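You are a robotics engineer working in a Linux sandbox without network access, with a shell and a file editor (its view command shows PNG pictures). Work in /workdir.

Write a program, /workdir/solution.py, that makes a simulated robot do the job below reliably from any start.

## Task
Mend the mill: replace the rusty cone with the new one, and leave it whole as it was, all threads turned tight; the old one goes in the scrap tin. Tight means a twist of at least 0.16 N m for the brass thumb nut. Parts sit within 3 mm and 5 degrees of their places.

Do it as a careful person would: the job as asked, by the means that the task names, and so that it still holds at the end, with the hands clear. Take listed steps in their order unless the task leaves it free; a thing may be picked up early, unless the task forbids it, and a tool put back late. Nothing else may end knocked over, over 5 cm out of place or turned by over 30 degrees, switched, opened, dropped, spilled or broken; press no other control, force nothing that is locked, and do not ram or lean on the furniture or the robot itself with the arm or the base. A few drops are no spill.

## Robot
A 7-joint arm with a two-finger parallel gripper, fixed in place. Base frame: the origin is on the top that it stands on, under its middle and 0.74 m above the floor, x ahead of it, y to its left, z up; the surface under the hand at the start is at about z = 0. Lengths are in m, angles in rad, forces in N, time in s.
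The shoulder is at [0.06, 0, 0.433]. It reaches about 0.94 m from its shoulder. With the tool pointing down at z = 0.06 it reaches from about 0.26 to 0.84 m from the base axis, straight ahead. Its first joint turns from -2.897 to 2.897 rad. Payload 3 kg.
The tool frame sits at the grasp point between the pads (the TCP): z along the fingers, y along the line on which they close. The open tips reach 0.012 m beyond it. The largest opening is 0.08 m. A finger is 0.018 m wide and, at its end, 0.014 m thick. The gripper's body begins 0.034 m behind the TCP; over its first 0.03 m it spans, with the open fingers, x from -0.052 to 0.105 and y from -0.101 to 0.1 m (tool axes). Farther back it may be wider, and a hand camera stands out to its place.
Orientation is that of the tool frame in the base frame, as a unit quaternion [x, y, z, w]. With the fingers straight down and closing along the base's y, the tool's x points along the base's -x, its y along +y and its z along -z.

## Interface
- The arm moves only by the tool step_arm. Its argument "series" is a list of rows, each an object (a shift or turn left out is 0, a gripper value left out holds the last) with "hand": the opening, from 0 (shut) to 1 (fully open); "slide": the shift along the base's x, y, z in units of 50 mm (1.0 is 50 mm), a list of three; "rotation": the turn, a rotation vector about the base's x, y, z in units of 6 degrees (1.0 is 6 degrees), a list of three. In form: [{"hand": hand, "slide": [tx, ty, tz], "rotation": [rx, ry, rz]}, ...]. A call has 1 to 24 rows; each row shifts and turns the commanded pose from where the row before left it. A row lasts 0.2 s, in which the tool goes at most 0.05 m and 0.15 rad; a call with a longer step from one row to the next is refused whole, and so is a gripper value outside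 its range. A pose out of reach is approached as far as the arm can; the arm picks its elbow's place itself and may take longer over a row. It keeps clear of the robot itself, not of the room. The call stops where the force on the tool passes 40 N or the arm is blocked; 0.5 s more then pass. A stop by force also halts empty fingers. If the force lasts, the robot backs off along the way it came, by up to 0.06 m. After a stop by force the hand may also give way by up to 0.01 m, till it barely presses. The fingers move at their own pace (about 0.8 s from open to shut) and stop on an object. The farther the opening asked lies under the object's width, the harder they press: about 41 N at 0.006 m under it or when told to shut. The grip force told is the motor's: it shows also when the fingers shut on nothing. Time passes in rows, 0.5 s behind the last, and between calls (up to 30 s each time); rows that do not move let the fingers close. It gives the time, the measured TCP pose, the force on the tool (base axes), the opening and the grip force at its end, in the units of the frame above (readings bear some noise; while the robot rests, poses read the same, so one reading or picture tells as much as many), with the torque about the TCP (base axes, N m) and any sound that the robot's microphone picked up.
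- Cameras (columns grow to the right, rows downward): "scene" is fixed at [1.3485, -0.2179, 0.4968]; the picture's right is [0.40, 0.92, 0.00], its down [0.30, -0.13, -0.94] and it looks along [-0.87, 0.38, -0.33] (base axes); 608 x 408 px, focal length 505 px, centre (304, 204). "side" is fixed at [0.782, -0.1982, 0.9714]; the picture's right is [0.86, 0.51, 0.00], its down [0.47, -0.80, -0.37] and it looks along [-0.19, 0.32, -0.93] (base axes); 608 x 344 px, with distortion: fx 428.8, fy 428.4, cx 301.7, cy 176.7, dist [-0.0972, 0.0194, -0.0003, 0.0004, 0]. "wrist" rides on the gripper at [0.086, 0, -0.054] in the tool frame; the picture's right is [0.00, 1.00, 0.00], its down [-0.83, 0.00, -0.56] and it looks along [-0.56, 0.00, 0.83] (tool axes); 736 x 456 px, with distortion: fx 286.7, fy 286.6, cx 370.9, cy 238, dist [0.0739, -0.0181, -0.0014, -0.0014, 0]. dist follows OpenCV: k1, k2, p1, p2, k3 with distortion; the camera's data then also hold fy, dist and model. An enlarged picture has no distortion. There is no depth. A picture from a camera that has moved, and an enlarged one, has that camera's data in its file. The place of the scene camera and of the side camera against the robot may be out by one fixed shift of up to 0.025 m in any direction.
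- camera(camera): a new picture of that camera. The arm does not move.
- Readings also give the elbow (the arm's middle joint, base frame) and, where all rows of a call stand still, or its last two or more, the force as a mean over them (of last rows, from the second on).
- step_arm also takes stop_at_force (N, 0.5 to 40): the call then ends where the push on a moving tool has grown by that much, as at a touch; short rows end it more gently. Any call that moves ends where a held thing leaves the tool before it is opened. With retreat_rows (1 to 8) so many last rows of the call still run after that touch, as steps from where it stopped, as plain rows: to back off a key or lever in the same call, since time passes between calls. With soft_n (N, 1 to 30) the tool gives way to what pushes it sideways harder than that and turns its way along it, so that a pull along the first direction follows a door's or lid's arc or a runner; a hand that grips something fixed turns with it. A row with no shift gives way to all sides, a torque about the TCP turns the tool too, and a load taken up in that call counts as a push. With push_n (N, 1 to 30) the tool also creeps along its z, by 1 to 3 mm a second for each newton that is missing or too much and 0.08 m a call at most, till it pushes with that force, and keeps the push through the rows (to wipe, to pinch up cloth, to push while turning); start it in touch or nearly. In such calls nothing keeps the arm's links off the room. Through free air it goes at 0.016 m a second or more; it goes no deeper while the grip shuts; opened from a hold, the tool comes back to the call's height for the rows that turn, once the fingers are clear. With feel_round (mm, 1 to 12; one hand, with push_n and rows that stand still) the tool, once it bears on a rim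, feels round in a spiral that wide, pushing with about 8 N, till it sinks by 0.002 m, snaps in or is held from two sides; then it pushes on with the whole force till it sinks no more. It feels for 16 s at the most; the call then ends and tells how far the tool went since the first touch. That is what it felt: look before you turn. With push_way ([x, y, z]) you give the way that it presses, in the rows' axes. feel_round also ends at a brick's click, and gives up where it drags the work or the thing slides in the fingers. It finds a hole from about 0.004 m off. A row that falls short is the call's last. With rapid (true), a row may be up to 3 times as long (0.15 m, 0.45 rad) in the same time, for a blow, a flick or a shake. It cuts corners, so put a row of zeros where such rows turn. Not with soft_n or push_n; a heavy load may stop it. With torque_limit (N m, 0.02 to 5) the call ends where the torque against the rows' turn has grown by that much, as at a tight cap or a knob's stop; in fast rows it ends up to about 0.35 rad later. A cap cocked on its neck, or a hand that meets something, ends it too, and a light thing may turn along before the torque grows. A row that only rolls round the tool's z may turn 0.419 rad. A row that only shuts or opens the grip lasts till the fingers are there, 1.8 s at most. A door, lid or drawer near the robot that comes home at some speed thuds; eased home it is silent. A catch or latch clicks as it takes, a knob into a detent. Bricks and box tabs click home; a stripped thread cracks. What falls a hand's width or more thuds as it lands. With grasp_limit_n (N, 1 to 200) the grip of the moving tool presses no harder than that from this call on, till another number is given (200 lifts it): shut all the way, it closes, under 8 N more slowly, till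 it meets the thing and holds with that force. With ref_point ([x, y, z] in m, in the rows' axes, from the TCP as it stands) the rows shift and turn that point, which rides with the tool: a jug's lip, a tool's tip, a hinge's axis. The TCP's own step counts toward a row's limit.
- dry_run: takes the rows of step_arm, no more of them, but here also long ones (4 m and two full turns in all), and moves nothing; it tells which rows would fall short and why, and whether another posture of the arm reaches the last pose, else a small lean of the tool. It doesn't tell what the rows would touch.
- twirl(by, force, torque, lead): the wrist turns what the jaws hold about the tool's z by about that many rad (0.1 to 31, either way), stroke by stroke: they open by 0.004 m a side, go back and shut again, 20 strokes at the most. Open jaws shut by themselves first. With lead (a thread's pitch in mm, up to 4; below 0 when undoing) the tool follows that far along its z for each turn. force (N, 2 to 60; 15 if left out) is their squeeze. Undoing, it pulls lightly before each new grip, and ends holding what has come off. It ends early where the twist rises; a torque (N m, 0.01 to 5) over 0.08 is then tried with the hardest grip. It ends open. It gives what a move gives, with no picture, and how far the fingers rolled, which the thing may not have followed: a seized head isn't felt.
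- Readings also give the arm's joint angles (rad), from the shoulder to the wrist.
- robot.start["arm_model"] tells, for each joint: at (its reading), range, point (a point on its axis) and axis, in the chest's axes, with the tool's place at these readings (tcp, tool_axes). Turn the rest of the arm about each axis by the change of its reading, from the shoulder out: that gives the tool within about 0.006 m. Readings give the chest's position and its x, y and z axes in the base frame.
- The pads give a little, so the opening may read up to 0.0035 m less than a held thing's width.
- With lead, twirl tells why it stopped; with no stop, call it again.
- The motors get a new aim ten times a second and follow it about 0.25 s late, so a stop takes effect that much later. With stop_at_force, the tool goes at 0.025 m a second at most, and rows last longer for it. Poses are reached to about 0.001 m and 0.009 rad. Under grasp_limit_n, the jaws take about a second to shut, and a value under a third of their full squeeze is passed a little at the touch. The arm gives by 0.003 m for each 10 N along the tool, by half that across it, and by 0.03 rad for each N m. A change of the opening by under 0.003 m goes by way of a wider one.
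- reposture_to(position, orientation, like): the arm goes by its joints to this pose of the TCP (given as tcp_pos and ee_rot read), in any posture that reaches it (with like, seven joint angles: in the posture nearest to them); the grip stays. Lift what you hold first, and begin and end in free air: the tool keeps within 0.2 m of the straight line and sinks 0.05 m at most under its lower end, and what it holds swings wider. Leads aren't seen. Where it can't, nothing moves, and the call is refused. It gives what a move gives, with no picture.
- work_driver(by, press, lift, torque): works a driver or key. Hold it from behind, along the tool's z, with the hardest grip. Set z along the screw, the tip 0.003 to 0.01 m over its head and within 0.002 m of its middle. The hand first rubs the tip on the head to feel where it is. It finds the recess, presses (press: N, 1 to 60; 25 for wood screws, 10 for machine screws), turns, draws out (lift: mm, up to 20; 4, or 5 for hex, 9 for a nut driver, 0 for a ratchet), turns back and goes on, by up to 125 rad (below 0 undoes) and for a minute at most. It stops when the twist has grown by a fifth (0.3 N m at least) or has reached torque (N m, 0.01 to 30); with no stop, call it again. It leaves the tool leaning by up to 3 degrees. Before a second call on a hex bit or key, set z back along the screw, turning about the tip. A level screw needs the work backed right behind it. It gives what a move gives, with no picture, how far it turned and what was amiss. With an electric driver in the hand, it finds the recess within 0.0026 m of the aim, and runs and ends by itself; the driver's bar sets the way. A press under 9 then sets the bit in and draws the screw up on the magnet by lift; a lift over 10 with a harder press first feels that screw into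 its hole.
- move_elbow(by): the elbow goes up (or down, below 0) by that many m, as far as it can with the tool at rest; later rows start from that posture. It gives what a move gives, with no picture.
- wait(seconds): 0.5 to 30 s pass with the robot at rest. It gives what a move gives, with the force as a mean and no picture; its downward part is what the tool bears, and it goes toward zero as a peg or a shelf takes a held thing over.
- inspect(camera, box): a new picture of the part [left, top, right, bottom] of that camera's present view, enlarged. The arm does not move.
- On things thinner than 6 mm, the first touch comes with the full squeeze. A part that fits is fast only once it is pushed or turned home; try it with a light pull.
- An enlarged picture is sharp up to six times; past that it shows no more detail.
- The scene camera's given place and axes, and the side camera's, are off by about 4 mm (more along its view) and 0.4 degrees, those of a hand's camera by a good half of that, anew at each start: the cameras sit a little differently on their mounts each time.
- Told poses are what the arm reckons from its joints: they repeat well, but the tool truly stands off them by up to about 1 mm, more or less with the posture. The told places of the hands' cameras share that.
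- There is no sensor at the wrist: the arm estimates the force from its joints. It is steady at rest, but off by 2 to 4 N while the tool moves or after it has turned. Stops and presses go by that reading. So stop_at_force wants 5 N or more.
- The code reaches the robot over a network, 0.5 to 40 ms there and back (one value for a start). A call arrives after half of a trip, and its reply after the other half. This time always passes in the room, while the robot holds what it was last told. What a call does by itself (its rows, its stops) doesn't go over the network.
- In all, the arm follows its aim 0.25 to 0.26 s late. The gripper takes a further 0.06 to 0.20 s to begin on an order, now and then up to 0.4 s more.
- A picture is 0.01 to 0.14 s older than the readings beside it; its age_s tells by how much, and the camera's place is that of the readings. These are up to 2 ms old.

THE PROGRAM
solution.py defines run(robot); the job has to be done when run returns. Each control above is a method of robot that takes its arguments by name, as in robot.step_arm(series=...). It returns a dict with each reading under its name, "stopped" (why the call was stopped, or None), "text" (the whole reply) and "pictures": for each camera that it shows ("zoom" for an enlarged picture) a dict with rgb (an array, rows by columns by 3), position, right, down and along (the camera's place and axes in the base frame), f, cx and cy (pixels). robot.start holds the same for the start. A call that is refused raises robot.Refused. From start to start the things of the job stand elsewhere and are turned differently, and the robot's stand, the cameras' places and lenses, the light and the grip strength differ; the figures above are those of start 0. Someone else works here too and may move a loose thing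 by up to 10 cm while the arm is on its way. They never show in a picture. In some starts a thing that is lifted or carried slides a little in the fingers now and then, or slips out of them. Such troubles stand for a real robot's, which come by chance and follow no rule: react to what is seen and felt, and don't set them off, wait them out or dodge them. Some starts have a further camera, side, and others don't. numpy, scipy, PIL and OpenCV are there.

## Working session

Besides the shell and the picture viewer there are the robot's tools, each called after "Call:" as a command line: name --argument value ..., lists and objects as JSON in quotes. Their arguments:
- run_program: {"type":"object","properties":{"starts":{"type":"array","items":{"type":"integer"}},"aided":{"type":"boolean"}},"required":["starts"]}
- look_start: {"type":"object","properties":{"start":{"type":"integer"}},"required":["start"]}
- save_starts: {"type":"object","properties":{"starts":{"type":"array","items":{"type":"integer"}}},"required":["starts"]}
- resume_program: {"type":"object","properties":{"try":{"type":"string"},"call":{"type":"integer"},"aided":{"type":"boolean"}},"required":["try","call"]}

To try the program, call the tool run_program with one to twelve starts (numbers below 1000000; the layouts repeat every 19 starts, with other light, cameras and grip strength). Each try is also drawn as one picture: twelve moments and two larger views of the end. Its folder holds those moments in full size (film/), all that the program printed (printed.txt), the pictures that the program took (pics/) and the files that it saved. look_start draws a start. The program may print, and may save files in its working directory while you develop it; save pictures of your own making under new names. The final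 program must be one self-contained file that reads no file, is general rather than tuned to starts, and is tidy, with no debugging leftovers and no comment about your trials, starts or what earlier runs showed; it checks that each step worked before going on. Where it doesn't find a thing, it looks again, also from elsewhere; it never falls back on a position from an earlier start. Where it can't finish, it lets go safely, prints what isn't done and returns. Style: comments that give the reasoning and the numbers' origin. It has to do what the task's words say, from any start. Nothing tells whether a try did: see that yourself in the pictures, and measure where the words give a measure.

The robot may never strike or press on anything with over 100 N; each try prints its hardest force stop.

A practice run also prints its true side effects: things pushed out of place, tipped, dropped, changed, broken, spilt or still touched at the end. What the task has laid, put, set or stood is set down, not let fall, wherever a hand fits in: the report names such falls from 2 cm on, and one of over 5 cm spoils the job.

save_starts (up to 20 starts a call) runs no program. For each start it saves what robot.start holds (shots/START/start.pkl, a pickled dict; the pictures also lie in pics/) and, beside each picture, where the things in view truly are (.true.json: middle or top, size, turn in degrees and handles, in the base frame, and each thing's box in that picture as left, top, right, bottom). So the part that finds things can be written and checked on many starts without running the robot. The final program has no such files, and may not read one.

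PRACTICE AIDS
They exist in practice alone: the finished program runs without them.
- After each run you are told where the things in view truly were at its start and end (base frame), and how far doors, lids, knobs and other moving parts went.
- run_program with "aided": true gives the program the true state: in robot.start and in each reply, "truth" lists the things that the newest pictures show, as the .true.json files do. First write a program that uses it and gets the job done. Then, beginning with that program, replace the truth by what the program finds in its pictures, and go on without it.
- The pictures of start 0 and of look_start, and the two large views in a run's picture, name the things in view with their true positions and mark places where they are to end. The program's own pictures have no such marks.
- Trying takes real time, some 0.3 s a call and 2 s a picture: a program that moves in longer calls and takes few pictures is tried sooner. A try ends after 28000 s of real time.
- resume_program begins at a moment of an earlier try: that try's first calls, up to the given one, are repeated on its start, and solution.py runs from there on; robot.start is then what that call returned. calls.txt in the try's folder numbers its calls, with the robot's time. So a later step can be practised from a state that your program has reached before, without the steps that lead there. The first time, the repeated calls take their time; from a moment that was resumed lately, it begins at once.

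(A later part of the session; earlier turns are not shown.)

```bash
cd /workdir && cat src/e_parts.py src/f_eyes.py src/g_table.py
```

```text
# ---------------------------------------------------------------------------------------------
# The mill's parts. Sizes and heights (m) were measured on the mill; they are the make's, not a place's.
# ---------------------------------------------------------------------------------------------

TIPS = 0.0125           # how far the finger tips reach past the TCP
CORNER = 0.0155         # and how far below it the corner of a leaning finger may be
SPINDLE_TOP = 0.185
NUT_REST = 0.182        # the foot of the loose nut, where it rests on the thread's start
TIN_FLOOR, BOX_TOP = 0.004, 0.078
PITCH = 0.00125         # the spindle's thread is an M8


def wall(radius, low, high, cue, count=48):
    """A cylinder's outline: the near half of its lower edge and the far half of its upper edge."""
    return Edges.circle(low, radius, cue, 1, count) + Edges.circle(high, radius, cue, -1, count)


def frame(half_x, half_y, z, cue, side=0, share=0.7, count=6):
    """A rectangle's sides, without the corners."""
    corners = np.array([[1, -1, 1], [1, 1, 1], [-1, 1, 1], [-1, -1, 1]]) * [half_x, half_y, z]
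    sides = [Edges.line(a + (b - a) * (1 - share) / 2, b - (b - a) * (1 - share) / 2, cue, side, count)
             for a, b in zip(corners, np.roll(corners, -1, 0))]
    return sum(sides[1:], sides[0])


def bar(start, end, half, low, high, cue):
    """The outline of a flat bar along x."""
    sides = [Edges.line((a, y, z), (b, y, z), cue, side, 12)
             for a, b, y in ((start, end, -half), (end, start, half)) for z, side in ((low, 1), (high, -1))]
    return sum(sides[1:], sides[0])


NUT_TOP = Edges.circle(0.0153, 0.01455, BRASS, -1) + Edges.circle(0.016, 0.00415, DARK, 0, 24)
NUT_EDGES = NUT_TOP + Edges.circle(0.006, 0.01455, BRASS, 1)
CRANK_ARM = bar(0.021, 0.05, 0.0065, 0.0005, 0.0045, DARK)
CRANK_HUB = wall(0.015, 0.001, 0.0148, DARK)
LID_EDGES = wall(0.046, 0.007, 0.008, BLUE, 72)
HOPPER_EDGES = (wall(0.044, 0.032, 0.047, BRASS, 72) + Edges.circle(0.047, 0.0423, ANY, 1, 72)
                + Edges.circle(0.034, 0.0423, ANY, -1, 72) + Edges.circle(0.007, 0.015, ANY, -1, 24))
CONE_BORE = Edges.circle(0.09, 0.0042, DARK, 0, 32)
TIN_OUTLINE = frame(0.063, 0.053, 0.004, BLUE, 1) + frame(0.064, 0.054, 0.029, BLUE, -1)
TIN_EDGES = frame(0.064, 0.054, 0.029, STEEL, count=8)
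BODY_EDGES = frame(0.075, 0.075, 0.012, ANY, count=10) + frame(0.059, 0.059, BOX_TOP, ANY, count=10)


def drum(cue, *profile, x=0.0):
    """A convex body of revolution through the points (height, radius)."""
    return cue, np.vstack([ring((x, 0, height), radius) for height, radius in profile])


def tipped(*angles):
    return [(0, angle, 0) for angle in angles]


# A fallen part stands, leans on something, or lies on its side or its back: these are its likely tilts in degrees.
NUT_SHAPE = Shape(tipped(0, 25, 90, 180), 35,
                  [drum(BRASS, (0, 0.0072), (0.006, 0.0072)), drum(BRASS, (0.006, 0.0146), (0.016, 0.0146))],
                  top=[(DARK, 0.016, 0.0042)], underside=[(DARK, 0, 0.0042), (ANY, 0, 0.0072)])
CRANK_SHAPE = Shape(tipped(0, -20, 20, 165) + [(angle, 0, 0) for angle in (-90, 90)], 35,
                    [drum(DARK, (0, 0.015), (0.016, 0.015)),
                     (DARK, np.array(list(product((0, 0.08), (-0.0065, 0.0065), (0, 0.005))))),
                     drum(ANY, (0.008, 0.012), (0.03, 0.012), (0.038, 0.006), x=0.072)])
LID_SHAPE = Shape(tipped(0, 15, 33, 165, 180), 82,
                  [drum(BLUE, (0, 0.0385), (0.006, 0.0385)), drum(BLUE, (0.006, 0.0457), (0.0085, 0.0457)),
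                   drum(BLUE, (0.0085, 0.015), (0.023, 0.015))],
                  top=[(DARK, 0.023, 0.0105), (ANY, 0.023, 0.015)],
                  underside=[(DARK, 0.006, 0.0105), (ANY, 0, 0.0355), (ANY, 0, 0.0385)])
HOPPER_SHAPE = Shape(tipped(0, 11, 28, 47, 66, 180), 25,
                     [drum(BRASS, (0, 0.03), (0.01, 0.03)), drum(BRASS, (0.012, 0.02), (0.032, 0.044), (0.047, 0.044))],
                     top=[(ANY, 0.047, 0.0423)])
CONE_SHAPE = Shape(tipped(0, 20, 75, 97), 20,
                   [drum(ANY, (0, 0.0177), (0.003, 0.0177), (0.027, 0.0092)), drum(ANY, (0.027, 0.0092), (0.074, 0.0092)),
                    drum(ANY, (0.074, 0.0075), (0.09, 0.0075))],
                   top=[(DARK, 0.09, 0.0042)], underside=[(DARK, 0, 0.0042)])


class Solid(NamedTuple):
    """An upright box with the given half sizes, widened all round by `radius`; without them it is a cylinder."""
    x: float
    y: float
    radius: float
    top: float
    half: tuple = (0.0, 0.0)
    yaw: float = 0.0

    def beside(self, points):
        """The level distance of the points from it; below 0 inside."""
        off = np.abs((points[..., :2] - self[:2]) @ turn(UP * self.yaw)[:2, :2]) - self.half
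        return np.linalg.norm(np.maximum(off, 0), axis=-1) + np.minimum(off.max(-1), 0) - self.radius

    def hull(self, bottom):
        """Points round it, 3 mm off, from that height up."""
        corners = product((-self.half[0], self.half[0]), (-self.half[1], self.half[1]), (bottom, self.top))
        return np.vstack([ring(at(self, 0) + turn(UP * self.yaw) @ corner, self.radius + 0.003, 12) for corner in set(corners)])


TIN_WALLS = ([Solid(x, 0, 0.003, 0.03, (0, 0.053)) for x in (-0.063, 0.063)]
             + [Solid(0, y, 0.003, 0.03, (0.063, 0)) for y in (-0.053, 0.053)])


class Grip(NamedTuple):
    """A way to hold a part."""
    point: np.ndarray       # the TCP, from the foot of the standing part, in axes that turn with the hand
    width: float            # the opening that is read on it
    opening: float          # of the fingers as they come down round it
    lean: float = 0.0       # of the hand against the part's axis
    slack: float = np.pi    # how far that lean may differ


class Part:
    """A thing of the job, and where it is now.

    solids: those that contain it, in its own frame; the one that is gripped comes first.
    turns: how many of its yaws look alike (0: round).  seat: the height of its foot in the mill.
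    """

    def __init__(self, name, solids, edges, shape=None, grip=None, turns=0, seat=0.0):
        self.name, self.solids, self.edges, self.shape = name, [Solid(*solid) for solid in solids], edges, shape
        self.grip, self.turns, self.seat, self.height = grip, turns, seat, self.solids[0].top
        self.depth = grip and self.height - grip.point[2] + TIPS    # it can slide this far in the fingers, then it is lost
        self.foot, self.yaw, self.twist = None, 0.0, 0.0

    def spare_grip(self, tilt, twist):
        """The grip for standing it up from that tilt, where it is turned by `twist` against the hand."""
        if self.shape is CONE_SHAPE:        # nearer its weight
            return self.grip._replace(point=UP * 0.062)
        if self.shape is CRANK_SHAPE and abs(np.sin(twist)) > 0.6:      # its arm is in a finger's way at the hub
            return Grip(0.072 * heading(twist) + UP * 0.024, 0.0235, 0.04)
        if self.shape is LID_SHAPE and abs(tilt) > np.pi / 2:       # the ring on its underside just fits the open hand
            return Grip(UP * -0.0085, 0.076, 0.08, np.pi, deg(62))
        return self.grip

    def placed(self, solids=None):
        """Its solids in the room."""
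        return [Solid(*(self.foot + turn(UP * self.yaw) @ at(solid, 0))[:2], solid.radius, self.foot[2] + solid.top, solid.half, self.yaw)
                for solid in solids or self.solids]

    def hulls(self):
        return [solid.hull(self.foot[2]) for solid in self.placed()]


class Hold:
    """How a part sits in the hand: with the hand at `lean` it stands, turned by `twist` against the hand."""

    def __init__(self, part, lean, grip=None, twist=0.0):
        self.part, self.lean, self.twist = part, lean, twist
        self.grip, self.width, self.opening = (grip or part.grip)[:3]
        self.hangs = self.grip[2] + part.depth      # below the TCP, at the most
        self.rights = True                          # it stands once it is let go

    def tcp(self, foot, yaw):
        return foot + turn(UP * yaw) @ self.grip

    def foot(self, tcp, yaw):
        return tcp - turn(UP * yaw) @ self.grip


def make_parts():
    # Each grip keeps the finger tips 1.5 mm or more off what lies below.
    # The hopper is wider than the hand opens. Its rim is pinched, with a lean that keeps the palm off the spindle.
    # A cone is held by its round shaft, as deep as the palm allows over the spindle.
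    cone = [(0, 0, 0.01, 0.09), (0, 0, 0.018, 0.027)], CONE_BORE, CONE_SHAPE, Grip(UP * 0.075, 0.018, 0.034)
    crank = [(0, 0, 0.015, 0.016), (0.026, 0, 0.011, 0.005), (0.046, 0, 0.011, 0.005), (0.072, 0, 0.013, 0.04)]
    body = [(0, 0, 0.002, 0.012, (0.075, 0.075)), (0, 0, 0.002, BOX_TOP + 0.002, (0.059, 0.059)), (0, 0, 0.005, SPINDLE_TOP)]
    return (Part("nut", [(0, 0, 0.015, 0.016)], NUT_EDGES, NUT_SHAPE, Grip(UP * 0.014, 0.029, 0.045), seat=0.174),
            Part("crank", crank, CRANK_HUB + CRANK_ARM, CRANK_SHAPE, Grip(UP * 0.014, 0.029, 0.045), turns=1, seat=0.157),
            Part("lid", [(0, 0, 0.015, 0.023), (0, 0, 0.046, 0.009)], LID_EDGES, LID_SHAPE,
                 Grip(UP * 0.023, 0.029, 0.048, slack=deg(16)), seat=0.134),
            Part("hopper", [(0, 0, 0.044, 0.047)], HOPPER_EDGES, HOPPER_SHAPE,
                 Grip(np.array([0.0018, -0.0425, 0.0475]), 0.004, 0.016, deg(45), deg(21)), seat=0.093),
            Part("rusty cone", *cone, seat=0.083),
            Part("new cone", *cone, seat=0.083),
            Part("tin", [(0, 0, 0.004, 0.03, (0.063, 0.053))], TIN_EDGES, turns=2),
            Part("mill", body, BODY_EDGES, turns=4))


# ---------------------------------------------------------------------------------------------
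# The wrist camera
# ---------------------------------------------------------------------------------------------

FOUND = 0.55        # share of a part's edges that must show for it to count as seen


def level(foot, yaw):
    """Pose of a level part, shifted by x[0], x[1] and turned by x[2] if that is given."""
    return lambda x: (foot + [x[0], x[1], 0], turn(UP * (yaw + sum(x[2:]))))


class Eyes:
    """Pictures of the wrist camera, corrected for the way it truly sits on its mount."""

    def __init__(self, robot, arm):
        self.robot, self.arm = robot, arm
        self.error = np.zeros(6)        # shift and turn of the camera, in its own axes
        self.lens = Picture(robot.camera(camera="wrist")["pictures"]["wrist"])
        self.offset = self.lens.axes.T @ (self.lens.position - arm.p)
        self.mount = arm.R.T @ self.lens.axes

    def develop(self, data):
        """The picture with its camera's place corrected, and without the fingers."""
        arm, picture = self.arm, Picture(data)
        # The camera's told place and the TCP's disagree by up to 1 mm. What counts is where things are to the TCP.
        picture.told = arm.p + picture.axes @ self.offset, picture.axes
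        picture.correct(self.error)
        for side in (-1, 1):
            # Pad and finger tip, then the finger's upper part, which stands 0.012 m farther out.
            for layers in (((0.012, 0.0, 0.014), (-0.009, 0.0, 0.015)), ((-0.009, 0.002, 0.016), (-0.04, 0.006, 0.03))):
                corners = [(x, side * (arm.gap / 2 + y), z) for z, *span in layers for y in span for x in (-0.01, 0.01)]
                picture.blank(arm.p + np.array(corners) @ arm.R.T)
        return picture

    def look(self):
        return self.develop(self.robot.camera(camera="wrist")["pictures"]["wrist"])

    def zoom(self, points, margin, finest=4500):
        """An enlarged picture of the points and `margin` metres round them."""
        lens = self.lens
        lens.axes = self.arm.R @ self.mount
        lens.position = self.arm.p + lens.axes @ self.offset
        pixel = np.clip(lens.pixel(points), 0, lens.size)
        scale = lens.focal[0] / np.linalg.norm(np.mean(points, 0) - lens.position)
        # Up to five times and `finest` px/m: more only stretches the edges that the fits look for.
        part = np.max((np.ptp(pixel, axis=0) + 2 * margin * scale) / lens.size)
        half = lens.size / 2 * np.clip(part, max(0.2, scale / finest), 1)
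        middle = np.clip((pixel.min(0) + pixel.max(0)) / 2, half, lens.size - half)
        box = [int(round(side)) for side in np.r_[middle - half, middle + half]]
        return self.develop(self.robot.inspect(camera="wrist", box=box)["pictures"]["zoom"])

    def calibrate(self, views, nut, lid):
        """Find the camera's error and the mill's axis from views of the nut and the lid.

        As the hand turns about the mill, a camera error turns with it and the mill does not.
        """
        found = []
        for picture in views:
            shift, share = fit(picture, LID_EDGES, lambda x: (lid + x, np.eye(3)), [0.008, 0.008, 0.0])
            nudge, nut_share = fit(picture, NUT_TOP, level(nut + shift, 0), [0.003, 0.003])
            for index, edges, foot, good in ((0, LID_EDGES, lid + shift, share > 0.45),
                                             (1, NUT_TOP, nut + shift + at(nudge, 0), nut_share > 0.45)):
                if good:
                    shown, normal = edges.seen(picture, foot, np.eye(3))
                    pixel, real = trace(picture, foot + shown.points, normal, shown.cue, 3)
                    found.append((picture, index, shown.points[real], normal[real], pixel[real]))
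        if min(sum(index == kind for _, index, *_ in found) for kind in (0, 1)) < len(views) - 1:
            return None

        def misses(x):
            feet = lid + at(x[6:8], 0), nut + at(x[8:10], 0)
            return np.concatenate([np.sum((picture.correct(x[:6]).pixel(feet[index] + points) - pixel) * normal, 1)
                                   for picture, index, points, normal, pixel in found])

        # The mount is out by some 3 mm and 0.25 degrees; the mill's place is left free.
        spread, x, weights = np.array([0.003] * 3 + [deg(0.25)] * 3 + [0.05] * 4), np.zeros(10), 1.0
        for _ in range(4):
            x = least_squares(lambda y: np.r_[0.4 * weights * misses(y), y / spread], x, x_scale=1e-3).x
            weights = 1 / np.sqrt(1 + misses(x) ** 2)
        if np.median(np.abs(misses(x))) > 1.0:
            return None
        self.error = x[:6]
        return nut[:2] + x[8:10]

    def check(self, part, span):
        """Enlarge a level part within `span` of where it is taken to be. If it is there, note its exact pose."""
        picture = self.zoom(part.foot + part.edges.points @ turn(UP * part.yaw).T, span + 0.008)
        x, share = fit(picture, part.edges, level(part.foot, part.yaw), [span, span] + [0.12] * bool(part.turns))
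        self.share = share
        if share >= FOUND:
            part.foot, part.yaw = part.foot + at(x, 0), part.yaw + sum(x[2:])
        return share >= FOUND


def best_yaw(pictures, edges, foot, period=2 * np.pi):
    """The turn about its foot at which a part's edges fit the pictures best."""
    yaws, scores = np.arange(0, period, deg(1)), []
    for yaw in yaws:
        axes, score = turn(UP * yaw), 0.0
        for picture in pictures:
            shown, normal = edges.seen(picture, foot, axes)
            if len(normal):
                across = contrast(picture.blurred(1.6), picture.pixel(foot + shown.points @ axes.T)[None], normal, shown.cue)
                score += np.sum(np.clip(across, -10, 40))
        scores.append(score)
    return yaws[ndimage.gaussian_filter1d(scores, 1.5, mode="wrap").argmax()]


# ---------------------------------------------------------------------------------------------
# The table: where it is bare, and where the hand has room
# ---------------------------------------------------------------------------------------------

TALL = 0.28         # what isn't table or a known part counts as being as tall as the leaflet

# The hand as balls (x, y, z, radius) in the tool frame: palm, box, camera with its bracket, wrist.
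HAND = np.array([(0, y, z, 0.022) for y in np.linspace(-0.08, 0.08, 7) for z in (-0.055, -0.09)]
                + [(-0.04, 0, -0.066, 0.022), (0.094, 0, -0.071, 0.022), (0.06, 0, -0.1, 0.02),
                   (0, 0, -0.15, 0.06), (0, 0, -0.22, 0.07)])


def hand_balls(tcps, yaw, lean, opening):
    """Middles and radii of the balls that make up the hand and its fingers, for each place of the TCP."""
    fingers = [(0, side * (opening / 2 + y), z, 0.011) for side in (-1, 1) for y, z in ((0.005, 0.002), (0.016, -0.022))]
    balls = np.vstack([HAND, fingers])
    return np.asarray(tcps)[..., None, :] + balls[:, :3] @ hand_axes(yaw, lean).T, balls[:, 3]


def headroom(height, lean):
    """How far the hand's body keeps off the table, beyond 4 mm, with the TCP at that height."""
    return np.min(height + HAND[:, :3] @ hand_axes(0, lean)[2] - HAND[:, 3]) - 0.004


def tint(rgb):
    """Red against blue and against green. The terms in green undo the camera's paling of bright things."""
    log, green = np.log(rgb + 8), rgb[..., 1] - 200
    return np.stack([log[..., 0] - log[..., 2] + 0.0027 * green, log[..., 0] - log[..., 1] + 0.001 * green], -1)


class Table:
    STEP, REACH = 0.005, 0.55

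    def __init__(self, mill, pictures):
        """Map the bare wood round the mill from pictures in which the mill itself is blanked."""
        self.mill, self.cells = mill, grid(mill, self.REACH, self.STEP)
        self.distance = np.linalg.norm(self.cells - mill, axis=-1)
        wood, red, seen = 0, 0, 0
        for picture in pictures:
            rgb = picture.sample(self.cells, 1.0)
            shown = np.isfinite(rgb[..., 0])
            # Most of what lies round the mill is table. Paper and tin are colder than it, the floor is redder.
            off = tint(rgb) - np.median(tint(rgb[shown & (self.distance < 0.22)]), axis=0)
            # In a patch of sun red is clipped, and only green against blue tells.
            sunlit = (rgb[..., 0] > 250) & (np.abs(off[..., 0] - off[..., 1]) < 0.03)
            wood = wood + (np.all((off > [-0.07, -0.04]) & (off < [0.11, 0.055]), -1) | sunlit)
            red, seen = red + np.all(off > [-0.07, 0.055], -1), seen + shown
        most = np.maximum(0.6 * seen, 1)
        # Close the specks of grain and glare, then drop the scraps that the leaflet's print leaves.
        self.bare = self.closed((wood >= most) | (self.distance < 0.112), 0.005) & (self.distance < self.REACH - 0.01)
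        labels = ndimage.label(self.shrunk(self.bare, 0.02))[0]
        self.bare &= self.grown(labels == labels[len(labels) // 2, len(labels) // 2], 0.025)
        self.floor = self.grown(self.shrunk(self.closed(red >= most, 0.025) & (self.distance < 0.5), 0.08), 0.08)
        self.top = self.grown(self.closed(self.bare, 0.075), 0.015)      # with the things that stand on it
        self.update([])

    def grown(self, mask, by):
        return ndimage.distance_transform_edt(~mask) * self.STEP <= by + 1e-9

    def shrunk(self, mask, by):
        return ~self.grown(~mask, by)

    def closed(self, mask, by):
        return self.shrunk(self.grown(mask, by), by)

    def signed(self, mask):
        return (ndimage.distance_transform_edt(mask) - ndimage.distance_transform_edt(~mask)) * self.STEP

    def update(self, parts):
        """These parts are known by name from now on, so they are taken out of the map."""
        for solid in [solid for part in parts for solid in part.placed()]:
            self.bare |= (solid.beside(self.cells) < 0.022) & self.top
        self.room = self.signed(self.bare)
        self.air = self.signed(self.closed(self.bare | self.floor, 0.025))      # knots and shadows are flat

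    def block(self, place):
        """Something unknown is in the way here."""
        self.bare &= np.linalg.norm(self.cells - at(place, 0), axis=-1) > 0.04
        self.update([])

    def lookup(self, field, points):
        index = np.round((np.asarray(points)[..., :2] - self.cells[0, 0, :2]) / self.STEP).astype(int)
        index = np.clip(index, 0, len(field) - 1)
        return field[index[..., 0], index[..., 1]]

    def clearance(self, centres, radius, solids, slope=0.0):
        """Least distance of a set of balls from the solids and from all that isn't table, which leans back by `slope`."""
        beside = self.lookup(self.air, centres) + slope * centres[..., 2]
        gaps = np.hypot(np.maximum(beside, 0), np.maximum(centres[..., 2] - TALL, 0))
        gaps = np.where(gaps > 0, gaps, beside)
        for solid in solids:
            beside, above = solid.beside(centres), centres[..., 2] - solid.top
            outside = np.hypot(np.maximum(beside, 0), np.maximum(above, 0))
            gaps = np.minimum(gaps, outside + np.minimum(np.maximum(beside, above), 0))
        return (gaps - radius).min(-1)

    def standing_room(self, part, feet, yaw, solids):
        """Least distance of the part, standing at each of these places, from the wood's end and the solids."""
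        gaps = []
        for own in part.solids:
            centres = feet + own.x * heading(yaw)
            gaps += [gap - own.radius for gap in [self.lookup(self.room, centres)] + [solid.beside(centres) for solid in solids]]
        return np.min(gaps, 0)
```

```bash
cd /workdir && sed -n 1,380p src/h_job.py
```

```text
# ---------------------------------------------------------------------------------------------
# The job
# ---------------------------------------------------------------------------------------------

ROLLS = np.array([1.3, -0.8, -2.9])     # ends and middle of the last joint's range, kept 0.7 rad off its stops
STROKE = ROLLS[0] - ROLLS[2]
LEAD = PITCH * STROKE / (2 * np.pi)
BACK = 0.05                             # how far the fingers are drawn back from a part that they have stood up


class Job:
    def __init__(self, robot):
        self.robot, self.arm = robot, Arm(robot)
        self.eyes, self.kin = Eyes(robot, self.arm), self.arm.kin
        self.parts = make_parts()
        self.nut, self.crank, self.lid, self.hopper, self.rusty, self.new, self.tin, self.body = self.parts
        self.mill, self.mill_yaw, self.table, self.hold = None, 0.0, None, None

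    # ----- Getting about -----

    def wound(self, yaw, place):
        """The same direction, with the whole turns that bring the last joint nearest to its middle."""
        middle = self.kin.bearing(place) - ROLLS[1]
        return middle + wrap(yaw - middle)

    def in_mill(self, part):
        return part.foot is not None and np.linalg.norm((part.foot - self.mill)[:2]) < 0.008

    def others(self, but):
        return [part for part in self.parts if part is not but and part.foot is not None]

    def solids(self, but, mill=True):
        """The solids that the hand has to miss; without the mill's own if the hand works on it."""
        hollow = but.foot is not None and self.in_tin(but.foot)
        return [solid for part in self.others(but) if mill or not self.in_mill(part)
                for solid in part.placed(TIN_WALLS if hollow and part is self.tin else None)]

    def judge(self, hold, foot, yaw, solids):
        """The room of hand and forearm with the part at `foot`, and the joints' margin; both 0 where that can't be done.

        The room is a cautious one, below 0 over the leaflet's foot. Its face, which leans back by 27 degrees, is the limit.
        """
        tcp = hold.tcp(foot, yaw)
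        postures = [self.kin.posture(at(tcp, z), yaw, hold.lean) for z in (tcp[2], TALL)]
        if any(q is None for q in postures) or headroom(tcp[2], hold.lean) < 0:
            return 0.0, 0.0
        hand, forearm = hand_balls(tcp, yaw, hold.lean, hold.opening), self.kin.forearm(postures[0])
        room, limit = (min(self.table.clearance(*balls, solids, slope) for balls in (hand, forearm)) for slope in (0.0, 0.4))
        if limit < 0 or np.any(forearm[0][:, 2] < forearm[1] + 0.01):
            return 0.0, 0.0
        return room, min(map(self.kin.margin, postures))

    def travel(self, place, yaw, lean=0.0):
        """Straight up, then across to above `place`, as low as lets the hand and its load clear everything."""
        arm, hangs = self.arm, self.hold.hangs if self.arm.holding else 0.0
        legs = [(*arm.aim[:2], arm.yaw, arm.lean), (*place[:2], yaw, lean)]
        if abs(lean - arm.lean) > 0.01 and abs(yaw - arm.yaw) > 0.5:        # only the upright hand can turn all round
            legs[1:1] = [(*leg[:3], 0.0) for leg in legs if abs(leg[3]) > 0.01]
        way = np.vstack([np.linspace(start, end, 12) for start, end in zip(legs, legs[1:])])
        height = max(0.245, SPINDLE_TOP + 0.008 + hangs)
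        if np.abs(way[:, 3]).max() > deg(47):       # the wrist then hangs lower than the fingers
            height = TALL + 0.1
        elif (self.table.lookup(self.table.air, way).min() < 0.09
              or min(self.table.clearance(*hand_balls(at(pose, height), *pose[2:], 0.05), []) for pose in way) < 0.02):
            height = TALL + max(0.02, hangs)
        if arm.aim[2] < height - 0.002:
            arm.move(at(arm.aim, height), speed=0.08)
        for leg in legs[1:]:
            arm.move(at(leg, height), *leg[2:])
            arm.raise_elbow()

    def within_reach(self, place):
        """The nearest place at which the hand can turn all round: 0.4 to 0.66 m from the shoulder's axis."""
        distance = np.clip(np.linalg.norm((place - self.kin.shoulder)[:2]), 0.4, 0.66)
        return at(self.kin.shoulder + distance * heading(self.kin.bearing(place)), place[2])

    def stand_over(self, place):
        """Take the hand as nearly over that place as it can turn all round; a long way leads round the robot."""
        start, goal = self.kin.bearing(self.arm.aim), self.kin.bearing(place)
        for way in np.linspace(start, goal, int(abs(goal - start) / 1.2) + 2)[1:-1]:
            self.travel(self.kin.shoulder + 0.5 * heading(way), way)
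        self.travel(self.within_reach(place), goal)
        return self.arm.aim

    def attempt(self, action):
        """Gives what the action gives; False, with the hand back up, if the empty hand is blocked on its way."""
        try:
            return action()
        except Blocked:
            if self.arm.holding:
                raise
            self.arm.move(at(self.arm.aim, TALL + 0.05), speed=0.05)
            return False

    def orbit(self, place):
        """Three enlarged pictures of that place, taken at a slant of 40 degrees from three sides."""
        arm, pictures, height = self.arm, [], TALL + 0.02
        arm.move(at(arm.aim, max(arm.aim[2], height)))
        back = min(0.67 * (height - place[2]), 0.55 * np.linalg.norm((place - self.kin.shoulder)[:2]))
        for way in self.kin.bearing(place) - ROLLS[1] + np.array([1.8, 0, -1.8]):
            view = self.within_reach(at(place, height) - back * heading(way))
            yaw = self.wound(np.arctan2(*(place - view)[1::-1]), view)
            arm.move(view, np.clip(yaw, *self.kin.bearing(view) - ROLLS[::2] + [-0.3, 0.3]), 0.0)
            arm.raise_elbow()
            pictures.append(self.eyes.zoom(ring(place + UP * 0.02, 0.07), 0.01, finest=1700))
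        return pictures

    def all_round(self, place, take):
        """Three pictures from that place, which between them see all sides."""
        arm, pictures = self.arm, []
        arm.move(place, lean=0.0)
        yaws = self.kin.bearing(place) - ROLLS
        for yaw in sorted(yaws, reverse=bool(arm.yaw > yaws[1])):
            arm.roll(yaw - arm.yaw, pace=0.25)
            pictures.append(take())
        if place[2] > TALL:
            arm.raise_elbow()
        return pictures

    # ----- Finding things -----

    def find_mill(self):
        """Its blue lid marks it. Look round from where the hand is, then from over other parts of the table."""
        arm = self.arm
        for place in [arm.aim] + [at(self.kin.shoulder + 0.5 * heading(way), 0.42) for way in (0, 0.7, -0.7)]:
            pictures = self.all_round(place, self.eyes.look)
            for foot, _ in sightings(pictures, LID_EDGES[::3], upright(0), at(place, self.lid.seat), 0.55, 0.004, 30):
                self.mill, self.views = at(foot, 0), []
                arm.move(at(foot, arm.aim[2]), self.wound(arm.yaw, foot))
                if self.calibrate(0.29):
                    return
                arm.move(at(foot, 0.42))
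        raise Trouble("the mill was not found")

    def calibrate(self, height):
        """Look at the mill from all sides at this height; this fixes its axis and the camera's error."""
        outline = ring(self.mill + UP * self.lid.seat, 0.046), ring(self.mill + UP * 0.19, 0.015)
        self.views += self.all_round(at(self.mill, height), lambda: self.eyes.zoom(np.vstack(outline), 0.012))
        axis = self.eyes.calibrate(self.views, self.mill + UP * self.nut.seat, self.mill + UP * self.lid.seat)
        if axis is None:
            return False
        self.mill = self.body.foot = at(axis, 0)
        self.mill_yaw = best_yaw(self.views[:3], CRANK_ARM, self.mill + UP * self.crank.seat)
        for part in self.parts[:5]:
            part.foot, part.yaw = self.mill + UP * part.seat, self.mill_yaw
        return True

    def blanked(self, pictures, but=None):
        """The pictures without the things whose places are known. The tin stays, as things may lie in it."""
        for picture in pictures:
            for hull in [hull for part in self.others(but) if part is not self.tin for hull in part.hulls()]:
                picture.blank(hull)
        return pictures

    def standing(self, part, pictures, centre, reach):
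        """Likely poses (foot, axes) of a part that stands on the table, best first."""
        edges, step, cap = part.edges[::3], 0.003, 30
        if part is self.tin:
            edges, step, cap = TIN_OUTLINE, 0.006, 20
        elif part.edges is CONE_BORE:
            edges, step, cap = CONE_BORE[::2], 0.002, 120
        found = sightings(pictures, edges, upright(part.turns), centre, reach, step, cap, count=30)
        return [pose for pose in found if self.table.lookup(self.table.top, pose[0])][:2]

    def survey(self):
        """Find and measure the mill, map the table, and find the tin and the new cone on it."""
        self.find_mill()
        pictures = self.all_round(at(self.mill, 0.42), self.eyes.look)
        self.body.yaw = best_yaw(pictures, BODY_EDGES, self.mill, np.pi / 2)
        self.table = Table(self.mill, self.blanked(pictures))
        for part in (self.tin, self.new):
            for foot, axes in self.standing(part, pictures, self.mill, 0.48)[:1]:
                part.foot, part.yaw = foot, yaw_of(axes)
            self.find(part, lambda: self.glance(part), self.mill)
        self.table.update([self.tin, self.new])
        self.travel(self.mill, self.kin.bearing(self.mill) - ROLLS[1])
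        self.arm.fingers(0.05)
        if not self.calibrate(0.215):
            raise Trouble("the mill could not be measured")

    def close_look(self, part, place, pictures, reach=0.03):
        """The pose of the part at that place, in a list, from the pictures and three more; empty if it isn't there."""
        slanted = self.attempt(lambda: self.orbit(place)) or []
        found = locate(pictures + (slanted if place[2] > 0.05 else self.blanked(slanted, part)), part.shape, place, reach, 0.0035)
        log('   close look', part.name, place, [round(pose[0], 2) for pose in found[:3]])
        # A part shows some 0.7 of its outline, the mirroring cone 0.5 or more; other things mostly match less.
        return [(foot, axes) for share, foot, axes in found[:1] if share > (0.48 if part is self.new else 0.53)]

    def on_mill(self, part, pictures):
        """Poses of a part that has fallen back onto the mill. Mostly it is on the spindle, in reach of the usual grip."""
        foot = self.mill + UP * (NUT_REST if part is self.nut else part.seat)
        if part is self.hopper:
            yield from self.close_look(part, foot, pictures)
        if not (part is self.new and self.in_mill(self.rusty)):
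            yield foot, turn(UP * (best_yaw(pictures, CRANK_ARM, foot) if part is self.crank else part.yaw))
        if part.shape is CONE_SHAPE and not self.in_mill(self.hopper):
            yield from self.close_look(part, at(foot, BOX_TOP), pictures, 0.06)

    def whereabouts(self, part, place):
        """Poses at which a part lost near `place` may be. When they are used up it looks again, farther and farther off."""
        steps = [i * heading(0) + j * heading(np.pi / 3) for i, j in product(range(-2, 3), repeat=2)]
        centres, seen = at(place, 0) + 0.2 * np.array(sorted(steps, key=np.linalg.norm)), []
        nearest = np.linalg.norm(centres - self.mill, axis=1).argmin()
        for index, centre in enumerate(centres):
            distance = np.linalg.norm((centre - self.kin.shoulder)[:2])
            if self.table.lookup(self.table.signed(self.table.top), centre) < -0.05 or not 0.2 < distance < 0.9:
                continue
            pictures = self.all_round(at(self.stand_over(centre), 0.33), lambda: self.eyes.zoom(ring(centre, 0.15), 0))
            if part is self.tin:
                yield from self.standing(part, self.blanked(pictures, part), centre, 0.15)
                continue
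            if index == nearest:
                yield from self.on_mill(part, pictures)
            for share, foot, axes in locate(self.blanked(pictures, part), part.shape, centre, 0.15, 0.012)[:3]:
                middle = foot + axes @ part.shape.middle
                if share > 0.47 and all(np.linalg.norm(middle - other) > 0.025 for other in seen):
                    seen.append(middle)
                    for pose in self.close_look(part, at(middle, TIN_FLOOR * self.in_tin(middle)), pictures):
                        yield pose
                        seen.pop()      # it is there, but the hand failed: look at it anew from the next place

    def find(self, part, confirm, place=None):
        """Try `confirm` with the part where it was last seen, then wherever it may be.

        A part that has fallen over is first stood up, and one that no grip can get at is first pushed into the clear.
        """
        for tries in range(10):
            if part.foot is not None:
                if self.attempt(confirm):
                    return
                place = part.foot
            say("looking for the", part.name)
            for foot, axes in self.whereabouts(part, place):
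                stands = axes[2, 2] > np.cos(deg(5))
                part.foot, part.yaw = foot, yaw_of(axes)
                log('   pose', part.name, foot, 'tilt %.0f' % np.degrees(np.arccos(axes[2, 2]))); tr(self.arm, part.name)
                if part is self.rusty and self.in_tin(foot + axes @ part.shape.middle):
                    return
                if stands and self.attempt(confirm):
                    return
                if part is self.tin or stands and self.in_mill(part):
                    continue
                if self.rescue(part, foot, axes) or self.attempt(lambda: self.shove(part, foot, axes)):
                    # Look at it anew; but what still can't be taken after six tries may be something else.
                    if part.foot is not None or tries < 6:
                        place = self.arm.aim
                        break
            else:
                break
        part.foot = None
        raise Trouble("the %s was not found in a pose in which it can be taken" % part.name)

    def glance(self, part):
        """Look at a thing from above; True if it is where it is taken to be."""
        self.stand_over(part.foot)
        return self.eyes.check(part, 0.015)

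    # ----- Picking up and setting down -----

    def roomiest(self, hold, foot, options, solids):
        """Of these (yaw, cost) for the hand with the part at `foot`, the best for room and for the joints; or None."""
        ranked = []
        for yaw, cost in options:
            yaw = self.wound(yaw, foot)
            room, ease = self.judge(hold, foot, yaw, solids)
            if ease:
                ranked.append((min(room, 0.025) + 0.04 * min(ease, 0.6) - 0.002 * cost, yaw, room))
        log('   best yaw', hold.part.name, ranked and np.round(max(ranked), 3))
        return max(ranked)[1] if ranked else None

    def way_to_grip(self, hold, foot, yaw, solids):
        """The hand's yaw for taking a part in that pose: the usual one if there is room, else the roomiest; or None."""
        if hold.part.turns:
            options = [(yaw + turned, turned / 2) for turned in (0, np.pi)]
        else:
            options = [(yaw - hold.part.twist + turned, turned and 3) for turned in np.arange(24) * deg(15)]
        return self.roomiest(hold, foot, options, solids)

    def pick(self, part, lean):
        """Take the part from where it is taken to be. False if it isn't there, or if the hand has no room."""
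        arm, hold, solids = self.arm, Hold(part, lean), self.solids(part, not self.in_mill(part))
        yaw = self.way_to_grip(hold, part.foot, part.yaw, solids)
        if yaw is None:
            return False
        self.travel(hold.tcp(part.foot, yaw), yaw, lean)
        arm.fingers(hold.opening)
        # Loose things get moved, so look on the way down: from 0.1 m, then with the tips just clear of it.
        for above, span in () if self.in_mill(part) else ((0.1, 0.012), (0.035, 0.004)):
            arm.move(hold.tcp(part.foot, yaw) + UP * above, yaw, speed=0.1)
            seen = part.yaw
            if not self.eyes.check(part, span):
                return False
            yaw += part.yaw - seen
            if not self.judge(hold, part.foot, yaw, solids)[1]:
                return False
        hold.twist = part.twist = wrap(part.yaw - yaw)
        return self.grasp(hold, hold.tcp(part.foot, yaw), yaw)

    def grasp(self, hold, tcp, yaw):
        """Come down on the part and shut the fingers. False if they land on something or read another width."""
        arm = self.arm
        arm.move(tcp + UP * 0.035, yaw, speed=0.1)
        arm.settle(arm.aim, 0.001)
        if arm.touch(tcp[2], force=8, speed=0.015):
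            st(arm, 'touched')
            if arm.p[2] > tcp[2] + 0.006:
                return False
            tcp = at(tcp, arm.p[2] + 0.002)
        arm.settle(tcp)
        if abs(arm.fingers(0) - hold.width) > min(0.003, hold.width / 2):
            st(arm, 'width')
            arm.fingers(hold.opening)
            return False
        self.hold, arm.holding, hold.part.foot = hold, hold.part, None
        return True

    def rescues(self, part, foot, axes):
        """Ways (yaw, hold when taken, hold when set down) to stand up a part in any pose; the best first.

        The fingers close along the level line about which it has tipped, so leaning the hand back stands it up.
        """
        way, count, plans = np.arctan2(axes[1, 2], axes[0, 2]), 2, []
        if abs(axes[2, 2]) > np.cos(deg(7)):
            way, count = yaw_of(axes), 4 if part.turns else 12
        leans, solids = deg(np.arange(-70, 81, 2.5)), self.solids(part)
        ground = BOX_TOP if foot[2] + (part.shape.points @ axes[2]).min() > 0.07 else 0.0
        for yaw in self.wound(way + np.arange(count) * 2 * np.pi / count, foot):
            tilt, local = np.arctan2(axes[:, 2] @ heading(yaw), axes[2, 2]), turn(-UP * yaw) @ axes
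            twist = yaw_of(turn([0, -tilt, 0]) @ local)     # the part's turn against the hand, once it stands
            grip = part.spare_grip(tilt, twist)
            point = turn([0, tilt, 0]) @ grip.point
            point[2] = max(point[2], ground + CORNER - foot[2])
            hull = part.shape.points @ local.T - point
            for lean in leans[np.abs(wrap(leans - tilt - grip.lean)) <= grip.slack]:
                first = Hold(part, lean, grip._replace(point=point))
                room, ease = self.judge(first, foot, yaw, solids)
                for last in leans if ease else ():
                    swing, left = turn([0, last - lean, 0]), abs(wrap(tilt + last - lean))
                    height = max(-(hull @ swing[2]).min(), CORNER)
                    # It has to fall upright; failing that it is turned onto its side, or only moved to a clear place.
                    rests = last == lean or abs(left - np.pi / 2) < deg(15) and abs(tilt) > deg(135)
                    if (left < part.shape.rights or rests) and headroom(height, last) > 0:
                        then = Hold(part, last, grip._replace(point=at(swing @ point, height)), twist)
                        then.hangs, then.rights = np.linalg.norm(hull, axis=1).max(), left < part.shape.rights
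                        cost = left + (left > part.shape.rights) + 0.15 * (abs(lean - part.grip.lean) + abs(last - part.grip.lean))
                        plans.append((cost - 15 * min(room, 0.02) - 0.5 * min(ease, 0.6), yaw, first, then))
        return [plan[1:] for plan in sorted(plans, key=lambda plan: plan[0])]

    def rescue(self, part, foot, axes):
        """Take a part that leans, lies or is hemmed in, and stand it up in a clear place. False if no grip has room."""
        arm, tried = self.arm, []
        for yaw, first, then in self.rescues(part, foot, axes):
            if len(tried) == 8 or any(abs(then.lean - lean) < deg(8) and abs(yaw - way) < 0.1 for way, lean in tried):
                continue
            tried.append((yaw, then.lean))
            # What can't be stood up at once is given a quarter turn as well, for a better chance the next time.
            wish = yaw if then.rights else self.wound(yaw + np.pi / 2, foot)
            log('   askew', part.name, 'yaw, lean, last', np.degrees([yaw, first.lean, then.lean]), first.tcp(foot, yaw), then.grip)
            if self.parking_place(then, wish):
                break
        else:
            return False

        def take():
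            tcp = first.tcp(foot, yaw)
            self.travel(tcp, yaw, first.lean)
            arm.fingers(first.opening + 0.006)
            arm.move(tcp + UP * 0.06, speed=0.1)
            return self.grasp(then, tcp, yaw)

        part.foot = None
        if not self.attempt(take):
            return True
        outward = at(foot - self.mill, 0)
        if 0.06 < np.linalg.norm(outward) < 0.12:       # its edge may lie under the board that tops the box
            arm.move(arm.aim + 0.012 * (outward / np.linalg.norm(outward) + UP), speed=0.03)
        self.park(wish)
        arm.move(arm.aim - BACK * arm.R[:, 2], speed=0.03)      # out along the fingers: the part may lean on them
```

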